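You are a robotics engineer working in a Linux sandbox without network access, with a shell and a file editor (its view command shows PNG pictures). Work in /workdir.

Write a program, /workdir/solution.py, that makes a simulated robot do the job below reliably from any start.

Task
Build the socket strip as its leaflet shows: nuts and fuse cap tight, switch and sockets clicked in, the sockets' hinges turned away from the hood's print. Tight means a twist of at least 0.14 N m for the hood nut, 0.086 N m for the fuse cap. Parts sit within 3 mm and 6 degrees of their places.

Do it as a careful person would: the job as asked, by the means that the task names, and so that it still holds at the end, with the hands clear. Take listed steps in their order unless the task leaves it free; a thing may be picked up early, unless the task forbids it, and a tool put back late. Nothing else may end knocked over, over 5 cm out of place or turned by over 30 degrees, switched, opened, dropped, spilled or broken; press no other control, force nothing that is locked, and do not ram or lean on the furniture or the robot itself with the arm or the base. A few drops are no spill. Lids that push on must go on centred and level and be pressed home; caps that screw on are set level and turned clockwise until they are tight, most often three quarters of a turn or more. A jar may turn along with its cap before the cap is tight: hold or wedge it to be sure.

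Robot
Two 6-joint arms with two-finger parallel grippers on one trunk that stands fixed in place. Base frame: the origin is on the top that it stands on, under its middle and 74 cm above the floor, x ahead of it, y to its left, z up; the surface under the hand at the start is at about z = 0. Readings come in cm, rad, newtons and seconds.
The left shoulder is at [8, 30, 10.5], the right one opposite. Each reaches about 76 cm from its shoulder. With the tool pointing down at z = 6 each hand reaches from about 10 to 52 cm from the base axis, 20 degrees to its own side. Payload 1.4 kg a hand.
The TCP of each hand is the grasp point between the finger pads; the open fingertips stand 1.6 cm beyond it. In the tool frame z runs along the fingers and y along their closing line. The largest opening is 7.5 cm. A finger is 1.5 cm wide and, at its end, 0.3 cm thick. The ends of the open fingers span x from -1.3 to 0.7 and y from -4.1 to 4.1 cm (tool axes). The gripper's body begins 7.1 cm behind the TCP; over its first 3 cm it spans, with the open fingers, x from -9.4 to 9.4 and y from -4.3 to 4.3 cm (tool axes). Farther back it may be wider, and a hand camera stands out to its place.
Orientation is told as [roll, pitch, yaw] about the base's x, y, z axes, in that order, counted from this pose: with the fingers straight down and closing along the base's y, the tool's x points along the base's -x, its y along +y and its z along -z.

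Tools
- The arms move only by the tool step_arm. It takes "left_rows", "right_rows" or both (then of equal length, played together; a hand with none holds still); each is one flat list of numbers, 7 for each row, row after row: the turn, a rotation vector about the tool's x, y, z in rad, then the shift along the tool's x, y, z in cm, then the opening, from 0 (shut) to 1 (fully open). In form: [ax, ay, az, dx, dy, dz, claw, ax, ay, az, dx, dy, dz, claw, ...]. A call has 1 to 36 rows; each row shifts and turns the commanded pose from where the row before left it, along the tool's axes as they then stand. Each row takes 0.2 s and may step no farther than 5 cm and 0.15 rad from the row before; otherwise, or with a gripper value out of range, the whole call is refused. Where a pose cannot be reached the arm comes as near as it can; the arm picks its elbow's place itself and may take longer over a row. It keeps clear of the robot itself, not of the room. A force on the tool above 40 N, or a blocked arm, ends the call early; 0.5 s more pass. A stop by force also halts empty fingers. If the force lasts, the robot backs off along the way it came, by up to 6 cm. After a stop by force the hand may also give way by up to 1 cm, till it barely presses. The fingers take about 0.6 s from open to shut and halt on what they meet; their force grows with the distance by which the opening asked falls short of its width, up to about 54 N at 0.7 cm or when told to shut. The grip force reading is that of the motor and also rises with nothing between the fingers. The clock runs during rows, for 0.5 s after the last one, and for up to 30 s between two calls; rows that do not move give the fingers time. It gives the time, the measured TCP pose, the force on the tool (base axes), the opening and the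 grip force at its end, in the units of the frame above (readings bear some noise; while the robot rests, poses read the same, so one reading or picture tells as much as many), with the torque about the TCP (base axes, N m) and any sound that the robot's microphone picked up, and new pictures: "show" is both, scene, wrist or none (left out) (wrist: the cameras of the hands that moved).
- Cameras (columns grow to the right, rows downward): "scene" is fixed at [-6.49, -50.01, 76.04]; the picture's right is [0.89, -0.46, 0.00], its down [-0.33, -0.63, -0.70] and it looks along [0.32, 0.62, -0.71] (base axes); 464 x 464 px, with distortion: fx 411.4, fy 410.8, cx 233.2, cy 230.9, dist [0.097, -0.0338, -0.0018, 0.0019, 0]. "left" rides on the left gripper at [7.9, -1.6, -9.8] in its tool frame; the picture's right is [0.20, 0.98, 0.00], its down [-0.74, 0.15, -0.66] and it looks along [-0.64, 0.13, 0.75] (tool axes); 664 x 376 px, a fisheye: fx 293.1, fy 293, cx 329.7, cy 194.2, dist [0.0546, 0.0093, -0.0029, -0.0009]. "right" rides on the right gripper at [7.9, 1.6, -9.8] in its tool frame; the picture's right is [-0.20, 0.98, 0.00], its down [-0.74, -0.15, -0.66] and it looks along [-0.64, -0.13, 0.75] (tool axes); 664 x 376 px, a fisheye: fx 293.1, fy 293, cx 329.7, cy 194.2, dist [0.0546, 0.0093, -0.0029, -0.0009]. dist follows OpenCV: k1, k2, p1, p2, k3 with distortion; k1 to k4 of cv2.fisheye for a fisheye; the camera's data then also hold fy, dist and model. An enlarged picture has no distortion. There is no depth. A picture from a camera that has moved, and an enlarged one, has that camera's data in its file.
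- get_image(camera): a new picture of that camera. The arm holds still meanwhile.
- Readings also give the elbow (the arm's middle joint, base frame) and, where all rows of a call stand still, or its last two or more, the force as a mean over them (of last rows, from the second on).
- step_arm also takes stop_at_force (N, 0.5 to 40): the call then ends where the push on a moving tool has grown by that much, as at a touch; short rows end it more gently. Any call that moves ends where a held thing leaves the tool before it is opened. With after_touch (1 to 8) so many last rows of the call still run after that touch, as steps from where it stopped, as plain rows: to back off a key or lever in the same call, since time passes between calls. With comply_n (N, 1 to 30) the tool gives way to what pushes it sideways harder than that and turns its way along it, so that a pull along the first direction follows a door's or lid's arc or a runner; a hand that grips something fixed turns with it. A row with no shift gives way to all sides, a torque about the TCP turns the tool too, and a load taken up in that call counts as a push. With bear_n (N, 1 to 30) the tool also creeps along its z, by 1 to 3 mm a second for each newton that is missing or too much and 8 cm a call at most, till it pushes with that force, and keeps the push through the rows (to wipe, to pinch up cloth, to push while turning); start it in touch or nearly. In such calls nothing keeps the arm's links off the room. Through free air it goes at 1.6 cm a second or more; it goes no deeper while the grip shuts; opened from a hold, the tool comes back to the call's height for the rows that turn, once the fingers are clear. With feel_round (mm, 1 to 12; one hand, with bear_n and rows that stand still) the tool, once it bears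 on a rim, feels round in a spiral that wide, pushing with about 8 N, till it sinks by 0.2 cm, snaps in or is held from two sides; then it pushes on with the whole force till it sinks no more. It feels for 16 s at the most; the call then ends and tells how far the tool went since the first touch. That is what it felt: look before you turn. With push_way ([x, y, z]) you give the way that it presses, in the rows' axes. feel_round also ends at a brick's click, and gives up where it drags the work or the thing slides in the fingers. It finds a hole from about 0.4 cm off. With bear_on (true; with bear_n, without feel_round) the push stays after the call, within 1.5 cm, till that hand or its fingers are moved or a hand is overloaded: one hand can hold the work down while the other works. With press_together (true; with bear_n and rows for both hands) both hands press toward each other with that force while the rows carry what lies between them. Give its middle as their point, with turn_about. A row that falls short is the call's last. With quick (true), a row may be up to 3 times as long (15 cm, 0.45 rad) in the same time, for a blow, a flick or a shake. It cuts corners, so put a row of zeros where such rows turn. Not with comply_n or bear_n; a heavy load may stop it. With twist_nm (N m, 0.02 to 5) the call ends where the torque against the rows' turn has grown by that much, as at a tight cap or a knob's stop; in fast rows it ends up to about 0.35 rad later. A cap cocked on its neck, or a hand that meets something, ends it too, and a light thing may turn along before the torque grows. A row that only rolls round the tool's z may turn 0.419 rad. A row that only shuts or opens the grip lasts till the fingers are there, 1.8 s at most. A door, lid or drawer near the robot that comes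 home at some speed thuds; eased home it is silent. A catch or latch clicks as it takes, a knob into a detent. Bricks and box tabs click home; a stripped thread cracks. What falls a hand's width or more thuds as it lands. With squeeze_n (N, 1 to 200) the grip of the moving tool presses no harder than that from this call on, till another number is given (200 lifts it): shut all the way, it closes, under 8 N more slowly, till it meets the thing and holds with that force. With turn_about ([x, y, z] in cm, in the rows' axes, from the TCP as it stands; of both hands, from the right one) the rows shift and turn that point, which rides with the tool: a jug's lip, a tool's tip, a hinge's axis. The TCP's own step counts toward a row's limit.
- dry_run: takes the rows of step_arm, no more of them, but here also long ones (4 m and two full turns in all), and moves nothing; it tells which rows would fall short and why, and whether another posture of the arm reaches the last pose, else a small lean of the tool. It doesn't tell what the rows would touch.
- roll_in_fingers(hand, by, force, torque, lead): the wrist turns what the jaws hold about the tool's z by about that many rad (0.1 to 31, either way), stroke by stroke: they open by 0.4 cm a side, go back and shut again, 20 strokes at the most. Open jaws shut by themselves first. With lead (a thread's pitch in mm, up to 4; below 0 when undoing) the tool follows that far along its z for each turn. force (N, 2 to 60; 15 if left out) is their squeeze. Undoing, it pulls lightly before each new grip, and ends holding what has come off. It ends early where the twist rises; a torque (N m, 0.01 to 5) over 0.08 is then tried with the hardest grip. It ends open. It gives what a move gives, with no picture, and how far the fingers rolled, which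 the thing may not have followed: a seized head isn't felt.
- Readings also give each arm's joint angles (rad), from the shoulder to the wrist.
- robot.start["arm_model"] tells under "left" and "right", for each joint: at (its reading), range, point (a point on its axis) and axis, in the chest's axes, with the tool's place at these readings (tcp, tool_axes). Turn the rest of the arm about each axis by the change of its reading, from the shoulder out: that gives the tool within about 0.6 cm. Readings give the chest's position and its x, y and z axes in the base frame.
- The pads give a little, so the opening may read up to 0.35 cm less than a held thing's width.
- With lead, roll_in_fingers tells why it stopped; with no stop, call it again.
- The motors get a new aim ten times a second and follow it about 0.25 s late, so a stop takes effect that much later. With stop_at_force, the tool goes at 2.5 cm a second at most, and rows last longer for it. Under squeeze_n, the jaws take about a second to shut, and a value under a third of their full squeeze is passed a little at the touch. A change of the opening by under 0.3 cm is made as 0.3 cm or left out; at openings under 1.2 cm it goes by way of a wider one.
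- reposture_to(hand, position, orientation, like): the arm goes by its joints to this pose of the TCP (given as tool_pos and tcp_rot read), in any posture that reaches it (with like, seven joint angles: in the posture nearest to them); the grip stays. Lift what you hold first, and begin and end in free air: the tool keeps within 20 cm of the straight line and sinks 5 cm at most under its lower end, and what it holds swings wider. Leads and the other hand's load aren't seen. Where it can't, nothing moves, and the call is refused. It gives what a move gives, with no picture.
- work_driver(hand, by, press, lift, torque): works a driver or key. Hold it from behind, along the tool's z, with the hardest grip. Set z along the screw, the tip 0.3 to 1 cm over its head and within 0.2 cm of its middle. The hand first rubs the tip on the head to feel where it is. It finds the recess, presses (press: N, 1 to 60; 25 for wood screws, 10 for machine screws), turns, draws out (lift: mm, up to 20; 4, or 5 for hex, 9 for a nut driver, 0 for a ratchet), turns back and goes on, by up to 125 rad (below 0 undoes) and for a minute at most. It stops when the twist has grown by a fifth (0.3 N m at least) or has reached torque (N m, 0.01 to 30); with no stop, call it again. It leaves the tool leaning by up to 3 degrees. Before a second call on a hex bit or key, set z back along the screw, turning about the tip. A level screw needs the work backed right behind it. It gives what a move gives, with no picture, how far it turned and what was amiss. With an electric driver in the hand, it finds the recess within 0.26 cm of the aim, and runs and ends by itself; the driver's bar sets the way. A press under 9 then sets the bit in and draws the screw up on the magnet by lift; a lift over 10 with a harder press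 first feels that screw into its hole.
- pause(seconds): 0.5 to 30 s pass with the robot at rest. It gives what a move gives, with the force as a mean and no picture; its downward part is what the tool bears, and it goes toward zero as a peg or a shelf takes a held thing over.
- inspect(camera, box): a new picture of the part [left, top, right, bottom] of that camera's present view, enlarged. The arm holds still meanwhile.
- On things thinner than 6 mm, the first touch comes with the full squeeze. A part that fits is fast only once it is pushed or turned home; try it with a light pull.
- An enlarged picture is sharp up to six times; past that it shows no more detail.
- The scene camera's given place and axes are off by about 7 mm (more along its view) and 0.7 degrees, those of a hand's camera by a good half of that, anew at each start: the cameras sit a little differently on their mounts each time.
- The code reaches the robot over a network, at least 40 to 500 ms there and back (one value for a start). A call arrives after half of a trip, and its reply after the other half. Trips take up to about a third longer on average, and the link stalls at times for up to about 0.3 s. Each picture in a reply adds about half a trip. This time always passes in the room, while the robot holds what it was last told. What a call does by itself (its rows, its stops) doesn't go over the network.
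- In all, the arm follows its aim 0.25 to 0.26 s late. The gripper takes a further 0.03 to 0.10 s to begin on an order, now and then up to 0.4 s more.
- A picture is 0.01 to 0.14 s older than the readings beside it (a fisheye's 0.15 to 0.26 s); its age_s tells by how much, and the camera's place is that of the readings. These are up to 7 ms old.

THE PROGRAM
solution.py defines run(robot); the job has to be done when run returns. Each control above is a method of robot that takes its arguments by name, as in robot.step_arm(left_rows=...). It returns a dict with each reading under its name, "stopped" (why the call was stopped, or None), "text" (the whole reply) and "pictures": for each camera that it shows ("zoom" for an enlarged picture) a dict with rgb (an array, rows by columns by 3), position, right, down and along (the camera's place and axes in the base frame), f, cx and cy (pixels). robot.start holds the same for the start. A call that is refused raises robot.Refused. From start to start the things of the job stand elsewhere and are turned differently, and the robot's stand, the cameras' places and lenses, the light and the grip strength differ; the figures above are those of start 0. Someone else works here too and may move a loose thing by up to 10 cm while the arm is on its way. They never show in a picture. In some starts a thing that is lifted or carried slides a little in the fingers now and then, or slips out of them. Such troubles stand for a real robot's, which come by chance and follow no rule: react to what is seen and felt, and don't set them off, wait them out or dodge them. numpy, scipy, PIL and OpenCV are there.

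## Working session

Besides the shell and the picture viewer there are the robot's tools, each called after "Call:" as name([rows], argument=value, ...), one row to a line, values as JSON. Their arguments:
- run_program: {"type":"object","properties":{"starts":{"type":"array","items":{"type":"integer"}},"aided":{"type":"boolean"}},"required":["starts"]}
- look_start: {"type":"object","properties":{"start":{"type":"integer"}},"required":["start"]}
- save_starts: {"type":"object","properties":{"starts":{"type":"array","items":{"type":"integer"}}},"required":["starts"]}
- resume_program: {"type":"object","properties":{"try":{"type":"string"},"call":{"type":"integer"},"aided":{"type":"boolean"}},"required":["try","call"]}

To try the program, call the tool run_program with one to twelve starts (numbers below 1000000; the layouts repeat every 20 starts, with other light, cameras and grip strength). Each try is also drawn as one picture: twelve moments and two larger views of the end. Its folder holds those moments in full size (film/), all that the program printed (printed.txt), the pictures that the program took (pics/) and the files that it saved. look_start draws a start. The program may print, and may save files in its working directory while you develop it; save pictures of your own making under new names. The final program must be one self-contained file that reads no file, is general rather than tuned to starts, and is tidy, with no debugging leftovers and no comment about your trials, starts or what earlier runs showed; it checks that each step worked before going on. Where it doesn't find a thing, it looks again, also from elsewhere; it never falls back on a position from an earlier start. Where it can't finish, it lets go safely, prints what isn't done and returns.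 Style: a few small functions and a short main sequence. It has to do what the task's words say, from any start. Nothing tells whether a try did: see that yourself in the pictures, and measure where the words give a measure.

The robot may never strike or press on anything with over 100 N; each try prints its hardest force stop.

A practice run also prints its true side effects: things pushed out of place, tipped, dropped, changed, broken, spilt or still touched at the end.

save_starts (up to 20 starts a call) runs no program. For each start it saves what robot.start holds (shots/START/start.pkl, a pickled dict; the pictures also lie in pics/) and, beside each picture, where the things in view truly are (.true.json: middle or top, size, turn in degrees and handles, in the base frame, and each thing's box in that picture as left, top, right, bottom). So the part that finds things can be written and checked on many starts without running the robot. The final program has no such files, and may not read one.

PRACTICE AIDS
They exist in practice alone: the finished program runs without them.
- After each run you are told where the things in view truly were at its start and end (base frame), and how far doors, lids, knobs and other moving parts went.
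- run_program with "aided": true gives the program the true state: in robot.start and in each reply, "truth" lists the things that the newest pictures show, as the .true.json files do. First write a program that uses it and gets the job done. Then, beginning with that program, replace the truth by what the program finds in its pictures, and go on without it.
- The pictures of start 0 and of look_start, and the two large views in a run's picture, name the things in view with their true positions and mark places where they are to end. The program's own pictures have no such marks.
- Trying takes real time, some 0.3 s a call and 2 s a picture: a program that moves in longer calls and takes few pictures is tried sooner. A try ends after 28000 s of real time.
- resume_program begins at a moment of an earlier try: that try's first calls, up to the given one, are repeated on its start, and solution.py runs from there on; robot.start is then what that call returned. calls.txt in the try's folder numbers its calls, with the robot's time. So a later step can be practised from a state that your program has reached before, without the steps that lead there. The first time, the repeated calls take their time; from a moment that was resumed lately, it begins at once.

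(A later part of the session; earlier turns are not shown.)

```bash
cd /workdir; wc -l src/*.py; ls dev runs | head -100
```

```text
   48 src/a_geometry.py
   99 src/b_solids.py
  132 src/c_shapes.py
  191 src/d_vision.py
  215 src/e_arm.py
  115 src/f_parts.py
   78 src/g_top.py
  107 src/h_scene.py
  111 src/i_motion.py
  153 src/j_plan.py
  109 src/k_search.py
  108 src/l_work.py
  183 src/m_fit.py
  124 src/n_fasten.py
   51 src/o_main.py
 1824 total
dev:
__pycache__
armfit.py
build.py
det.py
env.py
exp.py
exp2.py
exp_cage.py
fake.py
harness.py
lib0.py
mock.py
models.py
mont.py
old
plan_all.py
prod.py
rect.py
refit.py
replay.py
show.py
sub.py
survey.py
test_survey.py

runs:
002_start1
003_start1
004_start1
005_start2
005_start9
006_start1
007_start1
008_start1
009_start1
010_start12
010_start13
010_start8
010_start9
011_start3
012_start3
013_start0
013_start12
013_start17
013_start19
013_start2
013_start5
013_start7
013_start9
014_start0
014_start6
014_start8
015_start19
016_start0
016_start6
016_start8
017_start6
017_start8
018_start0
018_start6
018_start8
019_start1
019_start6
019_start8
020_start4
020_start6
020_start8
021_start4
021_start6
021_start8
022_start4
022_start6
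022_start8
023_start4
023_start6
023_start8
024_start4
024_start6
024_start8
025_start1
025_start3
025_start4
025_start6
025_start8
026_start1
026_start3
026_start4
026_start6
026_start8
027_start1
027_start3
027_start4
027_start6
028_start1
028_start4
028_start6
029_start10
029_start14
029_start15
```

```bash
cd /workdir; cat src/a_geometry.py src/b_solids.py src/c_shapes.py
```

```text
import contextlib
import functools
import itertools
from collections import namedtuple

import cv2
import numpy as np
from scipy.spatial import ConvexHull
from scipy.spatial.transform import Rotation

# ---------------------------------------------------------------- geometry

inv = np.linalg.inv
norm = np.linalg.norm


def pose(position=(0, 0, 0), turn=(0, 0, 0)):
    """A 4 x 4 pose from a position and a rotation vector or matrix."""
    out, turn = np.eye(4), np.asarray(turn, float)
    out[:3, :3] = turn if turn.ndim == 2 else cv2.Rodrigues(turn)[0]
    out[:3, 3] = position
    return out


def shift(x=0.0, y=0.0, z=0.0):
    return pose((x, y, z))


def spin(x=0.0, y=0.0, z=0.0):
    """A turn whose rotation vector is given in degrees."""
    return pose(turn=np.radians([x, y, z]))


def twist(frame):
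    """Position and rotation vector of a pose, as six numbers."""
    return np.r_[frame[:3, 3], Rotation.from_matrix(frame[:3, :3]).as_rotvec()]


def apply(frame, points):
    return np.asarray(points, float) @ frame[:3, :3].T + frame[:3, 3]


def heading(frame):
    return np.degrees(np.arctan2(frame[1, 0], frame[0, 0]))


def wrap(degrees):
    return (degrees + 180) % 360 - 180
# ---------------------------------------------------------------- solid models

Solid = namedtuple("Solid", "points colour hole", defaults=[False])


def box(xs, ys, zs, colour):
    return Solid(np.array(list(itertools.product(xs, ys, zs)), float), colour)


def lathe(profile, colour, at=(0, 0), sides=28):
    """The solid that (radius, height) pairs sweep round an upright axis."""
    angles = np.arange(sides) * 2 * np.pi / sides
    return Solid(np.array([(at[0] + r * np.cos(a), at[1] + r * np.sin(a), z)
                           for r, z in profile for a in angles]), colour)


def disc(radius, zs, colour, at=(0, 0), sides=28):
    return lathe([(radius, z) for z in zs], colour, at, sides)


def moved(frame, solid):
    return solid._replace(points=apply(frame, solid.points))


def hole(solid):
    return solid._replace(hole=True)


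def both(value):
    return -value, value


class Shape:
    """Convex solids with their edges and a ray caster. A hole is cut out of the solids before it."""

    def __init__(self, solids):
        self.solids = solids
        self.points = np.vstack([solid.points for solid in solids])
        planes, owner, edges, first = [], [], [], 0
        for index, solid in enumerate(solids):
            hull = ConvexHull(solid.points)
            faces = hull.equations
            same = (faces[:, :3] @ faces[:, :3].T > 1 - 1e-7).argmax(1)
            kept, face = np.unique(same, return_inverse=True)
            for i, neighbours in enumerate(hull.neighbors):
                for corner, j in enumerate(neighbours):
                    if face[i] < face[j]:
                        ends = first + np.delete(hull.simplices[i], corner)
                        edges.append([*ends, len(planes) + face[i], len(planes) + face[j]])
            planes += list(faces[kept])
            owner += [index] * len(kept)
            first += len(solid.points)
        self.planes, self.owner, self.edges = np.array(planes), np.array(owner), np.array(edges)
        self.starts = np.searchsorted(self.owner, np.arange(len(solids)))
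        self.holes = np.array([solid.hole for solid in solids])
        self.colours = np.array([solid.colour for solid in solids], float)

    def cast(self, frame, eye, rays):
        """Depth and shaded colour that each ray from the eye meets, the shape being at frame."""
        eye, rays = apply(inv(frame), eye), (rays @ frame[:3, :3]).astype(np.float32)
        rate = rays @ self.planes[:, :3].T.astype(np.float32)
        rate[rate == 0] = 1e-9
        depth = -(self.planes @ np.r_[eye, 1]).astype(np.float32) / rate
        enter = np.maximum.reduceat(np.where(rate < 0, depth, 0), self.starts, axis=1)
        leave = np.minimum.reduceat(np.where(rate > 0, depth, 1e6), self.starts, axis=1)
        met, wall = enter.copy(), np.tile(np.arange(len(self.solids)), (len(rays), 1))
        for h in np.flatnonzero(self.holes):
            inside = (met[:, :h] > enter[:, [h]] - 1e-3) & (met[:, :h] < leave[:, [h]])
            met[:, :h], wall[:, :h] = np.where(inside, leave[:, [h]], met[:, :h]), np.where(inside, h, wall[:, :h])
        met[(met > leave - 1e-3) | self.holes] = 1e6
        rows, nearest = np.arange(len(rays)), met.argmin(1)
        met, wall = met[rows, nearest], wall[rows, nearest]
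        face = np.where(self.owner == wall[:, None], np.abs(depth - met[:, None]), 1e9).argmin(1)
        upward = np.clip(self.planes[face, :3] @ frame[2, :3], 0, 1)
        return met, self.colours[wall] * (0.62 + 0.38 * upward[:, None])

    def drawn_edges(self, eye):
        """Point numbers of the edges that are creases or outlines for an eye in the shape's frame."""
        one, other = self.planes[self.edges[:, 2]], self.planes[self.edges[:, 3]]
        sees_one, sees_other = one @ np.r_[eye, 1] > 0, other @ np.r_[eye, 1] > 0
        crease = (one[:, :3] * other[:, :3]).sum(1) < 0.8
        return self.edges[(sees_one != sees_other) | (crease & sees_one), :2]

    def distance(self, points):
        """About how far each point, in the shape's frame, is outside it."""
        heights = np.maximum.reduceat(points @ self.planes[:, :3].T + self.planes[:, 3], self.starts, axis=1)
        return heights[:, ~self.holes].min(1)

    def wire(self):
        """Points along the edges."""
        ends = self.points[self.edges[:, :2]]
        points = [ends[:, 0] + share * (ends[:, 1] - ends[:, 0]) for share in np.linspace(0, 1, 7)]
        return np.unique(np.vstack(points).round(2), axis=0)

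    def gap(self, points, most):
        """The least distance of any of the points, if it is under the most."""
        near = ((points > self.points.min(0) - most) & (points < self.points.max(0) + most)).all(1)
        return self.distance(points[near]).min(initial=most)
# ---------------------------------------------------------------- the shapes of the kit (cm)
# The strip's x runs from the gland's end to the sockets' end; the hood's print is on its -y side.

MAT, GREY, FLOOR = (122, 134, 124), (110, 114, 117), (90, 94, 97)
BLACK, WHITE, STEEL, DARK = (46, 46, 46), (208, 206, 197), (290, 290, 285), (52, 51, 48)
BROWN, GREEN, BLUE, NAVY = (112, 68, 42), (54, 126, 54), (50, 74, 155), (46, 58, 147)
BRASS, ORANGE, RED, YELLOW = (190, 145, 50), (225, 110, 52), (198, 46, 38), (218, 175, 38)
WOOD, GLASS, NICKEL, SHADE = (155, 118, 76), (235, 222, 205), (190, 186, 180), (10, 10, 10)

STUDS, TUBE, SWITCH_X, SOCKET_XS = (-13.0, 14.0), -9.4, -6.2, (-1.4, 4.2, 9.8)
LANES = {"brown": (-2, BROWN), "green": (0, GREEN), "blue": (2, BLUE)}


def base_shape():
    solids = [box((-16.1, 16.05), both(3.25), (0.05, 0.3), FLOOR), box((15.85, 16.15), both(3.35), (0, 0.9), GREY),
              disc(0.7, (0.3, 5.03), BLACK, (TUBE, 0)), disc(0.36, (5.02, 5.032), SHADE, (TUBE, 0), 20)]
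    for side in (-1, 1):
        solids += [box(xs, np.multiply(side, ys), zs, GREY) for xs, ys, zs in [
            (both(16.15), (3.05, 3.35), (0, 0.9)), ((-16.15, -15.85), (1.4, 3.35), (0, 0.9)),
            ((-15.38, -14.62), (1.35, 1.55), (0.3, 2.1)), ((-15.38, -15.19), (1, 1.55), (0.3, 2.1)),
            ((-14.81, -14.62), (1, 1.55), (0.3, 2.1)), ((-7.32, -5.08), (1.95, 2.12), (0.3, 0.8))]]
        solids.append(box((SWITCH_X + 0.95 * side, SWITCH_X + 1.12 * side), both(2.12), (0.3, 0.8), GREY))
    for x in STUDS:
        solids += [disc(0.6, (0.3, 3.78), GREY, (x, 0), 20),
                   lathe([(0.25, 3.78), (0.25, 5.65), (0.12, 5.8)], STEEL, (x, 0), 14)]
    for y, colour in LANES.values():
        solids.append(box((-1, 9.4), (y - 0.3, y + 0.3), (0.29, 0.303), colour))
        for end, wall, mouth in ((-3.81, -3.64, -2.4), (12.21, 12.04, 10.8)):
            solids.append(box((end, wall), (y - 0.52, y + 0.52), (0.3, 0.88), GREY))
            solids += [box((end, mouth), (y + 0.35 * side, y + 0.52 * side), (0.3, 0.88), GREY) for side in (-1, 1)]
    return Shape(solids)


def hood_shape():
    plate = (3.6, 3.8)
    holes = [disc(0.315, plate, NICKEL, (x, 0), 16) for x in STUDS]
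    holes += [disc(1.84, plate, NICKEL, (x, 0), 40) for x in SOCKET_XS]
    holes += [disc(0.75, plate, NICKEL, (TUBE, 0), 24), box((-15.8, -15.5), both(0.99), (0, 2.2), NICKEL),
              box((SWITCH_X - 1.04, SWITCH_X + 1.04), both(1.435), plate, NICKEL)]
    return Shape([box(both(15.5), both(2.7), (0.1, 3.602), (60, 62, 58)),
                  box(both(15.8), both(3), (0, 3.8), WHITE), *map(hole, holes)])


def bar_shape(colour):
    clips = [box((x - 0.38, x + 0.38), both(0.18), (1.1, 1.38), BRASS) for x in (-5.6, 0, 5.6)]
    return Shape([box(both(7.8), both(0.295), (0, 1.1), colour), box(both(7.4), both(0.05), (1.1, 1.25), BRASS), *clips])


def block_shape():
    screws = [lathe([(0.257, 1.47), (0.18, 1.49)], WHITE, (x, y), 12) for x in both(0.4) for y in (-1.21, 0, 1.21)]
    return Shape([box(both(0.893), both(1.895), (0, 1.47), ORANGE), *screws])


def gland_shape():
    turned = [disc(0.89, (0.13, 0.85), BLACK), moved(spin(z=30), disc(1.385, (0.85, 1.75), BLACK, sides=6)),
              lathe([(1.134, 1.75), (1.02, 2.37), (0.63, 2.75)], BLACK)]
    return Shape([box(both(0.13), both(1.29), (0, 2.4), BLACK),
                  *(moved(shift(z=1.2) @ spin(y=-90), solid) for solid in turned)])


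def nut_shape():
    head = lathe([(0.98, 0.23), (1.085, 0.34), (1.085, 1.14), (1.025, 1.2)], BLACK)
    return Shape([head, disc(0.5, (0, 0.23), BLACK, sides=12), disc(0.275, (1.19, 1.202), SHADE, sides=16)])


def cap_shape():
    return Shape([disc(0.97, (0, 1.6), YELLOW)])


def fuse_shape():
    return Shape([disc(0.29, (0.65, 2.55), GLASS, sides=16),
                  disc(0.3, (2.55, 3.2), NICKEL, sides=16), disc(0.3, (0, 0.65), NICKEL, sides=16)])


def holder_shape():
    return Shape([box(both(1.78), both(1.78), (0, 1.38), WOOD)])


def switch_shape():
    rocker = [Solid(np.array([(x, y, z) for x in both(0.895) for y, z in ((0, 2), (end, 2), (0, 2.42), (end, top))]), RED)
              for end, top in ((-1.2, 2.43), (1.2, 2.66))]
    return Shape([box(both(0.975), both(1.39), (0, 1.78), BLACK), box(both(1.25), both(1.65), (1.78, 2), BLACK), *rocker])


def socket_shape():
    """The lid's hinge is on the +y side."""
    corners = [disc(0.49, (2.33, 2.65), NAVY, (x, y), 12).points for x in both(2.01) for y in both(2.01)]
    return Shape([Solid(np.vstack(corners), NAVY), disc(1.79, (1, 2.33), BLACK),
                  lathe([(2.175, 2.65), (2.175, 3.6), (1.85, 3.73)], NAVY, sides=36),
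                  box(both(0.79), (2.03, 2.63), (3.27, 3.63), NAVY), box(both(0.81), (-2.68, -1.9), (3.28, 3.43), NAVY),
                  *(box((0.89 * side, 1.11 * side), (2, 2.62), (2.65, 3.57), NAVY) for side in (-1, 1)),
                  *(hole(disc(0.2, (2.33, 2.65), NAVY, (x, y), 10)) for x in both(1.9) for y in both(1.9))])


def board(x, ys, z):
    """A leaflet that leans back by 30 degrees from its lower edge."""
    return Solid(np.array([(x + dx, y, z + dz) for y in ys for dx, dz in ((0, 0), (17.3, 0), (17.3, 30))]), WHITE)


def workplace_shapes():
    """The leaflet on its foot, the middle of whose front is the origin, and what stands to the left and right."""
    solids = [box((0, 20), both(21.6), (0, 2.8), WOOD), board(0.5, both(21), 2.8),
              board(-11.3, (36.8, 80), 0), box((-38.5, -24.5), (36, 49.5), (0, 4), YELLOW),
              box((-35, -7), (-60, -35), (0, 2.5), GREY), box((0, 20), (-80, -44), (0, 9), WOOD)]
    return [Shape([solid]) for solid in solids]


def mount_shapes():
    """The robot's pole and the plates under its arms."""
    return [Shape([disc(4.9, (0, 8), DARK, sides=12), disc(2.5, (8, 50), DARK, sides=8)]),
            *(Shape([box((2.4, 9.4), (y - 10, y + 10), (0, 0.4), DARK)]) for y in both(30))]


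FINGERTIP = 1.6
FINGER = [(FINGERTIP, 0.5, -0.45, 0, 0.33), (-0.825, 0.44, -2.68, 0.055, 0.76), (-5, 0.65, -6.65, 0.39, 2.24)]


@functools.lru_cache(None)
def finger_shape(width):
    """Both fingers in the tool's frame; FINGER lists cuts as z, front x, back x, inner y and outer y."""
    return Shape([Solid(np.array([(x, side * (width / 2 + y), z) for z, front, back, inner, outer in cuts
                                  for x, y in ((front, inner), (front, outer), (back, inner), (back, inner + 0.25))]), DARK)
                  for side in (-1, 1) for cuts in (FINGER[:2], FINGER[1:])])


@functools.lru_cache(None)
def hand_shape(width):
    """The fingers with the gripper's body and camera."""
    fingers = finger_shape(width).solids
    roots = [solid.points[solid.points[:, 2] < -4] for solid in fingers]
    neck = Solid(np.vstack([*roots, box((-9.4, 1), both(4.3), [-7.1], DARK).points]), DARK)
    return Shape([*fingers, neck, box((-9.4, 10.5), both(4.3), (-12, -7.1), DARK)])
```

```bash
cd /workdir; cat src/d_vision.py src/e_arm.py
```

```text
# ---------------------------------------------------------------- fitting shapes to pictures

Body = namedtuple("Body", "shape frame blind", defaults=[False])
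Outline = namedtuple("Outline", "points normals contrast")
Fit = namedtuple("Fit", "frame quality count info")
FAIR, GOOD, SURE = 0.25, 0.38, 0.5  # shares of a shape's edges, lengthwise and across, that a picture bears out
VIVID = np.float32(2.5 * np.eye(3) - 0.5)  # hue counts for more than brightness, which shadows change


def vivid(colours):
    """Colours on a scale on which edges keep most of their size in shadow."""
    return 185 * np.log(np.float32(colours) + 60) @ VIVID


class Picture:
    """An enlarged picture with its pinhole camera."""

    def __init__(self, data, frame):
        self.frame, self.rgb = frame, data["rgb"]
        self.f, self.centre = data["f"], np.array([data["cx"], data["cy"]])
        self.size = np.array(self.rgb.shape[1::-1])
        self.levels = {}

    @property
    def eye(self):
        return self.frame[:3, 3]

    def pixels(self, points):
        seen = apply(inv(self.frame), points)
        return self.centre + self.f * seen[..., :2] / np.maximum(seen[..., 2:], 0.5)

    def rays(self, pixels):
        flat = (pixels - self.centre) / self.f
        return np.c_[flat, np.ones(len(flat))] @ self.frame[:3, :3].T

    def bounds(self, body):
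        pixels = self.pixels(apply(body.frame, body.shape.points))
        return np.clip(pixels.min(0) - 20, 0, self.size), np.clip(pixels.max(0) + 20, 0, self.size)

    def holds(self, pixels, margin=4):
        return ((pixels > margin) & (pixels < self.size - 1 - margin)).all(-1)

    def gradients(self, step=1):
        """Colour steps across and down the picture shrunk by step, in grey levels of a sharp edge."""
        if step not in self.levels:
            gain = np.float32(130 / np.clip(np.median(self.rgb), 70, 190))
            smooth = cv2.GaussianBlur(vivid(gain * self.rgb), (0, 0), 0.9 * step)[::step, ::step]
            self.levels[step] = [cv2.Sobel(smooth, -1, *way, scale=0.42) for way in ((1, 0), (0, 1))]
        return self.levels[step]

    def steps(self, edges, pixels):
        """The colour step of the expected kind across each outline point, for each of a row of pixels."""
        across, down = (cv2.remap(g, np.float32(pixels), None, cv2.INTER_LINEAR) for g in self.gradients())
        steps = across * edges.normals[:, None, :1] + down * edges.normals[:, None, 1:]
        return np.einsum("nsc,nc->ns", steps, edges.contrast / norm(edges.contrast, axis=1, keepdims=True))


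def outline(picture, body, others, spacing=5.0, limit=900):
    """Points on a body's visible edges, with the colour step that is expected across each."""
    shape, frame = body.shape, body.frame
    ends = shape.drawn_edges(apply(inv(frame), picture.eye))
    tips = picture.pixels(apply(frame, shape.points[ends]))
    length = np.minimum(norm(tips[:, 1] - tips[:, 0], axis=1), 2500)
    total = np.r_[0, np.cumsum(length)]
    marks = np.arange(spacing / 2, total[-1], spacing)
    edge = np.searchsorted(total, marks) - 1
    ends, along = ends[edge], (marks - total[edge]) / length[edge]
    run = shape.points[ends[:, 1]] - shape.points[ends[:, 0]]
    points = shape.points[ends[:, 0]] + along[:, None] * run
    pixels = picture.pixels(apply(frame, points))
    depth = apply(inv(picture.frame) @ frame, points)[:, 2]
    keep = np.flatnonzero(picture.holds(pixels) & (depth > 2))
    if len(keep) > 2 * limit:
        keep = keep[np.linspace(0, len(keep) - 1, 2 * limit).astype(int)]
    run, points, pixels, depth = (a[keep] for a in (run, points, pixels, depth))
    normals = (picture.pixels(apply(frame, points + 1e-3 * run)) - pixels)[:, ::-1] * [1, -1]
    normals /= norm(normals, axis=1, keepdims=True) + 1e-12
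    rays = picture.rays(np.vstack([pixels, pixels - 1.5 * normals, pixels + 1.5 * normals]))
    nearest, colour = np.full(len(rays), 1e5), np.tile(np.array(MAT, float), (len(rays), 1))
    for each in [body, *others]:
        met, shade = each.shape.cast(each.frame, picture.eye, rays)
        colour[met < nearest] = np.nan if each.blind else shade[met < nearest]
        nearest = np.minimum(nearest, met)
    _, before, after = vivid(colour).reshape(3, -1, 3)
    contrast = np.nan_to_num(after - before)
    seen = (nearest[:len(points)] > depth - 0.04) & (norm(contrast, axis=1) > 24)
    return Outline(*(a[seen] for a in (points, normals, contrast)))


def importance(edges):
    return np.minimum(norm(edges.contrast, axis=1) / 150, 1)


def agreement(step, expected):
    """How well a measured colour step bears out an edge of the expected size, from 0 to 1."""
    return np.tanh(np.maximum(step, 0) / (10 + 0.25 * expected)) ** 2


def edge_offsets(picture, frame, edges, reach):
    """Offsets and strengths of the matching colour steps across each outline point."""
    offsets = np.arange(-reach - 1, reach + 2, dtype=float)
    pixels = picture.pixels(apply(frame, edges.points))
    profile = picture.steps(edges, pixels[:, None] + offsets[:, None] * edges.normals[:, None])
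    low, mid, high = profile[:, :-2], profile[:, 1:-1], profile[:, 2:]
    peak = (mid > low) & (mid >= high)
    fine = np.where(peak, 0.5 * (low - high) / np.minimum(low - 2 * mid + high, -1e-6), 0)
    return offsets[1:-1] + fine, peak * agreement(mid, norm(edges.contrast, axis=1, keepdims=True))


def edge_rates(picture, frame, edges):
    """Pixels that each outline point moves across its edge for a twist of the body in its own frame."""
    relative = inv(picture.frame) @ frame
    seen = apply(relative, edges.points)
    inward = -(edges.normals * seen[:, :2]).sum(1) / seen[:, 2]
    pull = (np.c_[edges.normals, inward] * picture.f / seen[:, 2:]) @ relative[:3, :3]
    return np.c_[pull, np.cross(edges.points, pull)]


def bearings(edges, rates):
    """How much each outline point tells of the body's place along its x and along its y."""
    return importance(edges) * (rates[:, :2].T / norm(rates[:, :3], axis=1)) ** 2


def nearest_edges(offsets, strength, moved_by, width):
    """For each outline point, the way to the edge that most likely is its own, and the trust in it."""
    gaps = offsets - moved_by[:, None]
    weight = strength * np.exp(-0.5 * (gaps / width) ** 2)
    total = weight.sum(1)
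    return (weight * gaps).sum(1) / (total + 1e-9), total / (total + 0.25)


def best(fits):
    return max(fits, key=lambda fit: fit.quality)


def leeway(shifts, turns):
    """The covariance of a pose that may be off by so many cm and degrees along and about its axes."""
    return np.diag(np.r_[np.ones(3) * shifts, np.ones(3) * np.radians(turns)] ** 2)


def refine(picture, body, others, prior, spread, reaches=(12, 6, 3)):
    """Fit a body to the picture's edges; spread is the covariance of its pose about the prior."""
    frame, stiffness = body.frame, inv(spread)
    for reach in reaches:
        edges = outline(picture, body._replace(frame=frame), others)
        if len(edges.points) < 8:
            return Fit(frame, 0.0, 0, stiffness)
        offsets, strength = edge_offsets(picture, frame, edges, reach)
        rates, step = edge_rates(picture, frame, edges), np.zeros(6)
        drift = twist(inv(prior) @ frame)
        for width in np.geomspace(0.6 * reach, max(0.2 * reach, 0.8), 6):
            gaps, trust = nearest_edges(offsets, strength, rates @ step, width)
            weight = trust * importance(edges) / (8 * (0.3 + 0.2 * width) ** 2)
            info = rates.T @ (weight[:, None] * rates) + stiffness
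            step += np.linalg.solve(info, rates.T @ (weight * gaps) - stiffness @ (drift + step))
        frame = frame @ pose(step[:3], step[3:])
    slack = np.clip(0.03 * picture.f / norm(frame[:3, 3] - picture.eye), 1.6, 3)
    near = np.exp(-0.5 * ((offsets - (rates @ step)[:, None]) / slack) ** 2)
    weights = bearings(edges, rates)
    return Fit(frame, min(weights @ (strength * near).max(1) / (weights.sum(1) + 0.5)), len(near), info)


def scan(picture, body, others, reach):
    """The frame that the best shift along its length, by up to reach cm, gives a body."""
    edges, offsets = outline(picture, body, others), np.linspace(-reach, reach, int(80 * reach) + 1)
    if len(edges.points) < 8:
        return body.frame
    steps = picture.steps(edges, picture.pixels(apply(body.frame, edges.points[:, None] + np.outer(offsets, [1, 0, 0]))))
    weights = bearings(edges, edge_rates(picture, body.frame, edges))[0]
    return body.frame @ shift(offsets[np.argmax(weights @ agreement(steps, norm(edges.contrast, axis=1, keepdims=True)))])


def slide(picture, body, others, reach, step=3):
    """The frame that the best shift across the picture, by up to reach cm, gives a body."""
    edges = outline(picture, body, others, spacing=2.0 * step, limit=200)
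    if len(edges.points) < 8:
        return body.frame
    points = apply(body.frame, edges.points)
    depth = np.median(apply(inv(picture.frame), points)[:, 2])
    span = int(reach * picture.f / depth / step) + 1
    field = np.pad(np.dstack(picture.gradients(step)), ((span, span + 1), (span, span + 1), (0, 0)))
    size = norm(edges.contrast, axis=1)
    weight = importance(edges)
    probes = (edges.normals[:, :, None] * (edges.contrast / size[:, None])[:, None]).reshape(-1, 6)
    score = np.zeros((2 * span + 1,) * 2, np.float32)
    corners = np.round(picture.pixels(points) / step).astype(int)
    for (u, v), probe, expected, w in zip(corners, probes.astype(np.float32), size, weight):
        score += w * agreement(field[v:v + 2 * span + 1, u:u + 2 * span + 1] @ probe, np.float32(expected))
    v, u = np.unravel_index(score.argmax(), score.shape)
    way = picture.frame[:3, :2] @ (np.array([u, v]) - span) * step * depth / picture.f
    return shift(*way) @ body.frame
# ---------------------------------------------------------------- arms

JOINTS = [0, 1, 3, 4, 5, 6]
DOWN = spin(y=180)
WIDEST = 7.5
DRAG = np.array([0.0045, 0.012, 0.0085, 0.006, 0.005, 0.005])  # rad by which friction keeps each joint behind
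STIFFNESS = np.array([80, 80, 80, 10, 10, 10]) * 100  # N cm per rad


class Failure(Exception):
    """A step did not work."""


def pointing(position, yaw=0.0, tilt=0.0):
    """A tool pose with the fingers down, facing yaw, and tilted forward by tilt."""
    return shift(*position) @ spin(z=yaw) @ spin(y=-tilt) @ DOWN


class Chain:
    """The kinematics of one arm: a swivel, three joints in an upright plane, and a wrist that leans and rolls."""

    def __init__(self, start, hand):
        model, chest = start["arm_model"][hand], np.array(start["chest position"])
        self.zero, self.points, self.axes = (np.array(model[key])[JOINTS] for key in ("at", "point", "axis"))
        self.points = self.points + chest
        self.axes /= norm(self.axes, axis=1, keepdims=True)
        self.low, self.high = np.array(model["range"])[JOINTS].T
        self.home = pose(model["tcp"] + chest, Rotation.from_matrix(np.transpose(model["tool_axes"])).as_matrix())
        self.foot = self.points[0] * [1, 1, 0]
        lean, roll = apply(inv(self.home), self.points[4:])
        self.wrist = np.r_[roll[:2], lean[2]]
        self.links = norm(np.diff([*self.points[1:4], apply(self.home, self.wrist)], axis=0), axis=1)
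        self.shoulder = complex(self.points[1, 2], norm((self.points[1] - self.foot)[:2]))
        self.signs = np.sign(self.axes[range(6), [2, 1, 1, 1, 0, 2]])
        self.datum = self.zero - self.signs * self.bends(self.home)

    def motion(self, angles):
        """The tool's pose and how each joint shifts and turns it."""
        turn, offset, axes, points = np.eye(3), np.zeros(3), np.zeros((6, 3)), np.zeros((6, 3))
        for i, angle in enumerate(angles - self.zero):
            axes[i], points[i] = turn @ self.axes[i], turn @ self.points[i] + offset
            turn = turn @ cv2.Rodrigues(self.axes[i] * angle)[0]
            offset = points[i] - turn @ self.points[i]
        frame = pose(offset, turn) @ self.home
        return frame, np.vstack([np.cross(axes, frame[:3, 3] - points).T, axes.T])

    def tool(self, angles):
        return self.motion(angles)[0]

    def bends(self, frame):
        """The angles between the links that put the tool at the frame; not numbers if it is too far."""
        x, y, z = apply(frame, self.wrist) - self.foot
        swivel = np.arctan2(y, x)
        turn = pose(turn=(0, 0, -swivel)) @ frame @ DOWN
        pitch, lean, roll = np.arctan2(turn[0, 2], turn[2, 2]), -np.arcsin(turn[1, 2]), np.arctan2(*turn[1, :2])
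        upper, fore, hand = self.links
        span = complex(z, np.hypot(x, y)) + hand * np.exp(1j * pitch) - self.shoulder
        cosine = (abs(span) ** 2 - upper ** 2 - fore ** 2) / (2 * upper * fore)
        elbow = np.arccos(cosine) if abs(cosine) < 0.98 else np.nan
        rise = np.angle(span) - np.angle(upper + fore * np.exp(1j * elbow))
        return np.array([swivel, rise, elbow, pitch - rise - elbow, lean, roll])

    def solve(self, frame):
        return self.datum + self.signs * self.bends(frame)

    def polish(self, frame, angles):
        """Bring angles that nearly give the frame right onto it."""
        now, rates = self.motion(angles)
        miss = np.r_[frame[:3, 3] - now[:3, 3], cv2.Rodrigues(frame[:3, :3] @ now[:3, :3].T)[0].ravel()]
        return angles + np.linalg.solve(rates, miss)


class Arm:
    """One arm with its camera. Its error, six joint offsets and a shift, is found by looking."""

    def __init__(self, robot, hand):
        self.robot, self.hand, self.chain = robot, hand, Chain(robot.start, hand)
        self.lens = robot.start["pictures"][hand]
        self.error, self.opening, self.load, self.grip = np.zeros(9), WIDEST, None, None
        self.partner, self.snags = None, []  # snags are the postures in which it has been blocked
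        self.note(robot.start)
        self.aim, self.command = self.read, self.tool
        axes = Rotation.from_matrix(np.transpose([self.lens[key] for key in ("right", "down", "along")]))
        self.mount = inv(self.tool) @ pose(self.lens["position"], axes.as_matrix())

    def note(self, reply):
        self.reply = reply
        turn = Rotation.from_euler("xyz", self.reading("tcp_rot")).as_matrix()
        frame = pose(self.reading("tool_pos"), turn) @ DOWN
        self.read = self.chain.polish(frame, np.array(self.reading("joint angles"))[JOINTS])

    def reading(self, name):
        return self.reply[f"{self.hand}_{name}"]

    def tool_at(self, angles):
        """Where the tool truly is at these readings."""
        return shift(*self.error[6:]) @ self.chain.tool(angles + self.error[:6])

    @property
    def tool(self):
        return self.tool_at(self.read)

    @property
    def width(self):
        return self.reading("gripper_width")

    @property
    def links(self):
        """Points along the middle of the arm, from its foot to its wrist."""
        foot, wrist = self.chain.foot, apply(self.tool, self.chain.wrist)
        joints = [foot + [0, 0, 3], foot + [0, 0, 10], self.reading("elbow"), wrist]
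        return np.vstack([np.linspace(a, b, 9) for a, b in zip(joints, joints[1:])])

    def solve(self, frame):
        """The readings at which the tool is truly at the frame."""
        frame = shift(*-self.error[6:]) @ frame
        angles = self.chain.solve(frame)
        if np.isnan(angles).any():
            raise Failure(f"the {self.hand} arm is too short")
        return self.chain.polish(frame, angles) - self.error[:6]

    def room(self, frame):
        """By how many rad the joints stay within their limits with the tool at the frame."""
        angles = self.chain.solve(shift(*-self.error[6:]) @ frame) - self.error[:6]
        room = np.minimum(angles - self.chain.low, self.chain.high - angles).min()
        return -1.0 if np.isnan(room) else room

    def rows(self, route, pace=1.0):
        """Rows, rounded as the robot takes them, through a list of joint angles, and the pose that they command."""
        rows, begin, command = [], self.aim, self.command
        for goal in np.clip(route, self.chain.low + 0.003, self.chain.high - 0.003):
            for count in itertools.count(max(1, int(np.abs(goal - begin).max() / 0.2 / pace))):
                frames = [self.chain.tool(angles) for angles in np.linspace(begin, goal, count + 1)]
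                steps = [twist(inv(a) @ b) for a, b in zip(frames, frames[1:])]
                if max(max(norm(step[:3]) / 4.8, norm(step[3:]) / 0.148) for step in steps) < pace:
                    break
            for frame in frames[1:]:
                step = twist(inv(command) @ frame)
                way, turn = step[:3].round(2), step[3:].round(4)
                rows.append([*turn, *way, self.opening / WIDEST])
                command = command @ pose(way, turn)
            begin = goal
        return np.array(rows), command

    def allows(self, route):
        """Whether the robot can follow the route without meeting itself."""
        rows = next(rows for rows, _ in (self.rows(route, pace) for pace in (1, 2, 4)) if len(rows) <= 36)
        return "fall short" not in self.robot.dry_run(**{self.hand + "_rows": rows.ravel().tolist()})["text"]

    def reset_aim(self):
        """Tell the arm to stay where it is, so that its aim is known again."""
        self.aim, self.command = self.read, self.chain.tool(self.read)
        self.note(self.robot.reposture_to(hand=self.hand, position=self.reading("tool_pos"),
                                          orientation=self.reading("tcp_rot")))

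    def play(self, route, pace=1.0, **options):
        """Follow the route; returns whether it ran to its end."""
        rows, self.command = self.rows(route, pace)
        self.aim = np.clip(route[-1], self.chain.low + 0.003, self.chain.high - 0.003)
        for first in range(0, len(rows), 36):
            self.note(self.robot.step_arm(**{self.hand + "_rows": rows[first:first + 36].ravel().tolist()}, **options))
            if self.reply["stopped"] or "out of reach" in self.reply["text"]:
                if "blocked" in self.reply["text"] or "out of reach" in self.reply["text"]:
                    self.snags.append(self.read)
                self.reset_aim()
                return False
        return True

    def picture(self, point, radius):
        """An enlarged picture of what lies within the radius round a point."""
        seen = apply(inv(self.tool @ self.mount), point)
        lens = self.lens
        matrix = np.array([[lens["f"], 0, lens["cx"]], [0, lens["fy"], lens["cy"]], [0, 0, 1]])
        middle = cv2.fisheye.projectPoints(seen[None, None], np.zeros(3), np.zeros(3), matrix, np.array(lens["dist"]))[0]
        half = np.clip(lens["f"] * np.arctan(radius / norm(seen)), 56, 230) * np.array([1, 0.5])
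        middle = np.clip(middle.ravel(), half, lens["rgb"].shape[1::-1] - half)
        reply = self.robot.inspect(camera=self.hand, box=np.r_[middle - half, middle + half].astype(int).tolist())
        return HandPicture(self, reply["pictures"]["zoom"])


class HandPicture(Picture):
    """A picture from a hand's camera, whose place follows the arm's calibration."""

    def __init__(self, arm, data):
        super().__init__(data, None)
        self.arm, self.read, self.width = arm, arm.read, round(arm.width, 1)
        self.update()
        hidden = np.zeros(self.rgb.shape[:2], np.uint8)
        loads = [apply(arm.grip, arm.load.shape.points)] if arm.load else []
        for points in [solid.points for solid in hand_shape(self.width).solids[:5]] + loads:
            cv2.fillConvexPoly(hidden, cv2.convexHull(self.pixels(apply(self.tool, points)).astype(np.int32)), 1)
        hand = apply(arm.partner.tool, [(0, 0, -3), (-5, 0, -9), (6, 0, -9)])
        for point in [*arm.links, *arm.partner.links, *hand, *np.outer(range(0, 40, 3), (0, 0, 1))]:
            depth = apply(inv(self.frame), point)[2]
            if depth > 10:
                cv2.circle(hidden, self.pixels(point).astype(int).tolist(), int(4.5 * self.f / depth), 1, -1)
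        self.free = 1 - cv2.dilate(hidden, np.ones((15, 15)))

    def tones(self):
        """The picture's tones, balanced by the mat, which fills most of what lies below the camera."""
        pixels = np.mgrid[:self.size[0]:8, :self.size[1]:8].reshape(2, -1).T
        rays = self.rays(pixels)
        below = (self.free[pixels[:, 1], pixels[:, 0]] > 0) & (rays[:, 2] < -0.6 * norm(rays, axis=1))
        colours = self.rgb[pixels[below, 1], pixels[below, 0]]
        off = (tones(colours) - tones(MAT))[:, :2]
        for width in (0.15, 0.08, 0.04):
            near = norm(off, axis=1) < max(width, np.percentile(norm(off, axis=1), 10))
            off -= np.median(off[near], axis=0)
        return tones(cv2.blur(self.rgb, (3, 3)) * (MAT / np.median(colours[near], axis=0)))

    def update(self):
        self.tool = self.arm.tool_at(self.read)
        self.frame = self.tool @ self.arm.mount
        self.fingers = Body(finger_shape(self.width), self.tool, blind=True)
```

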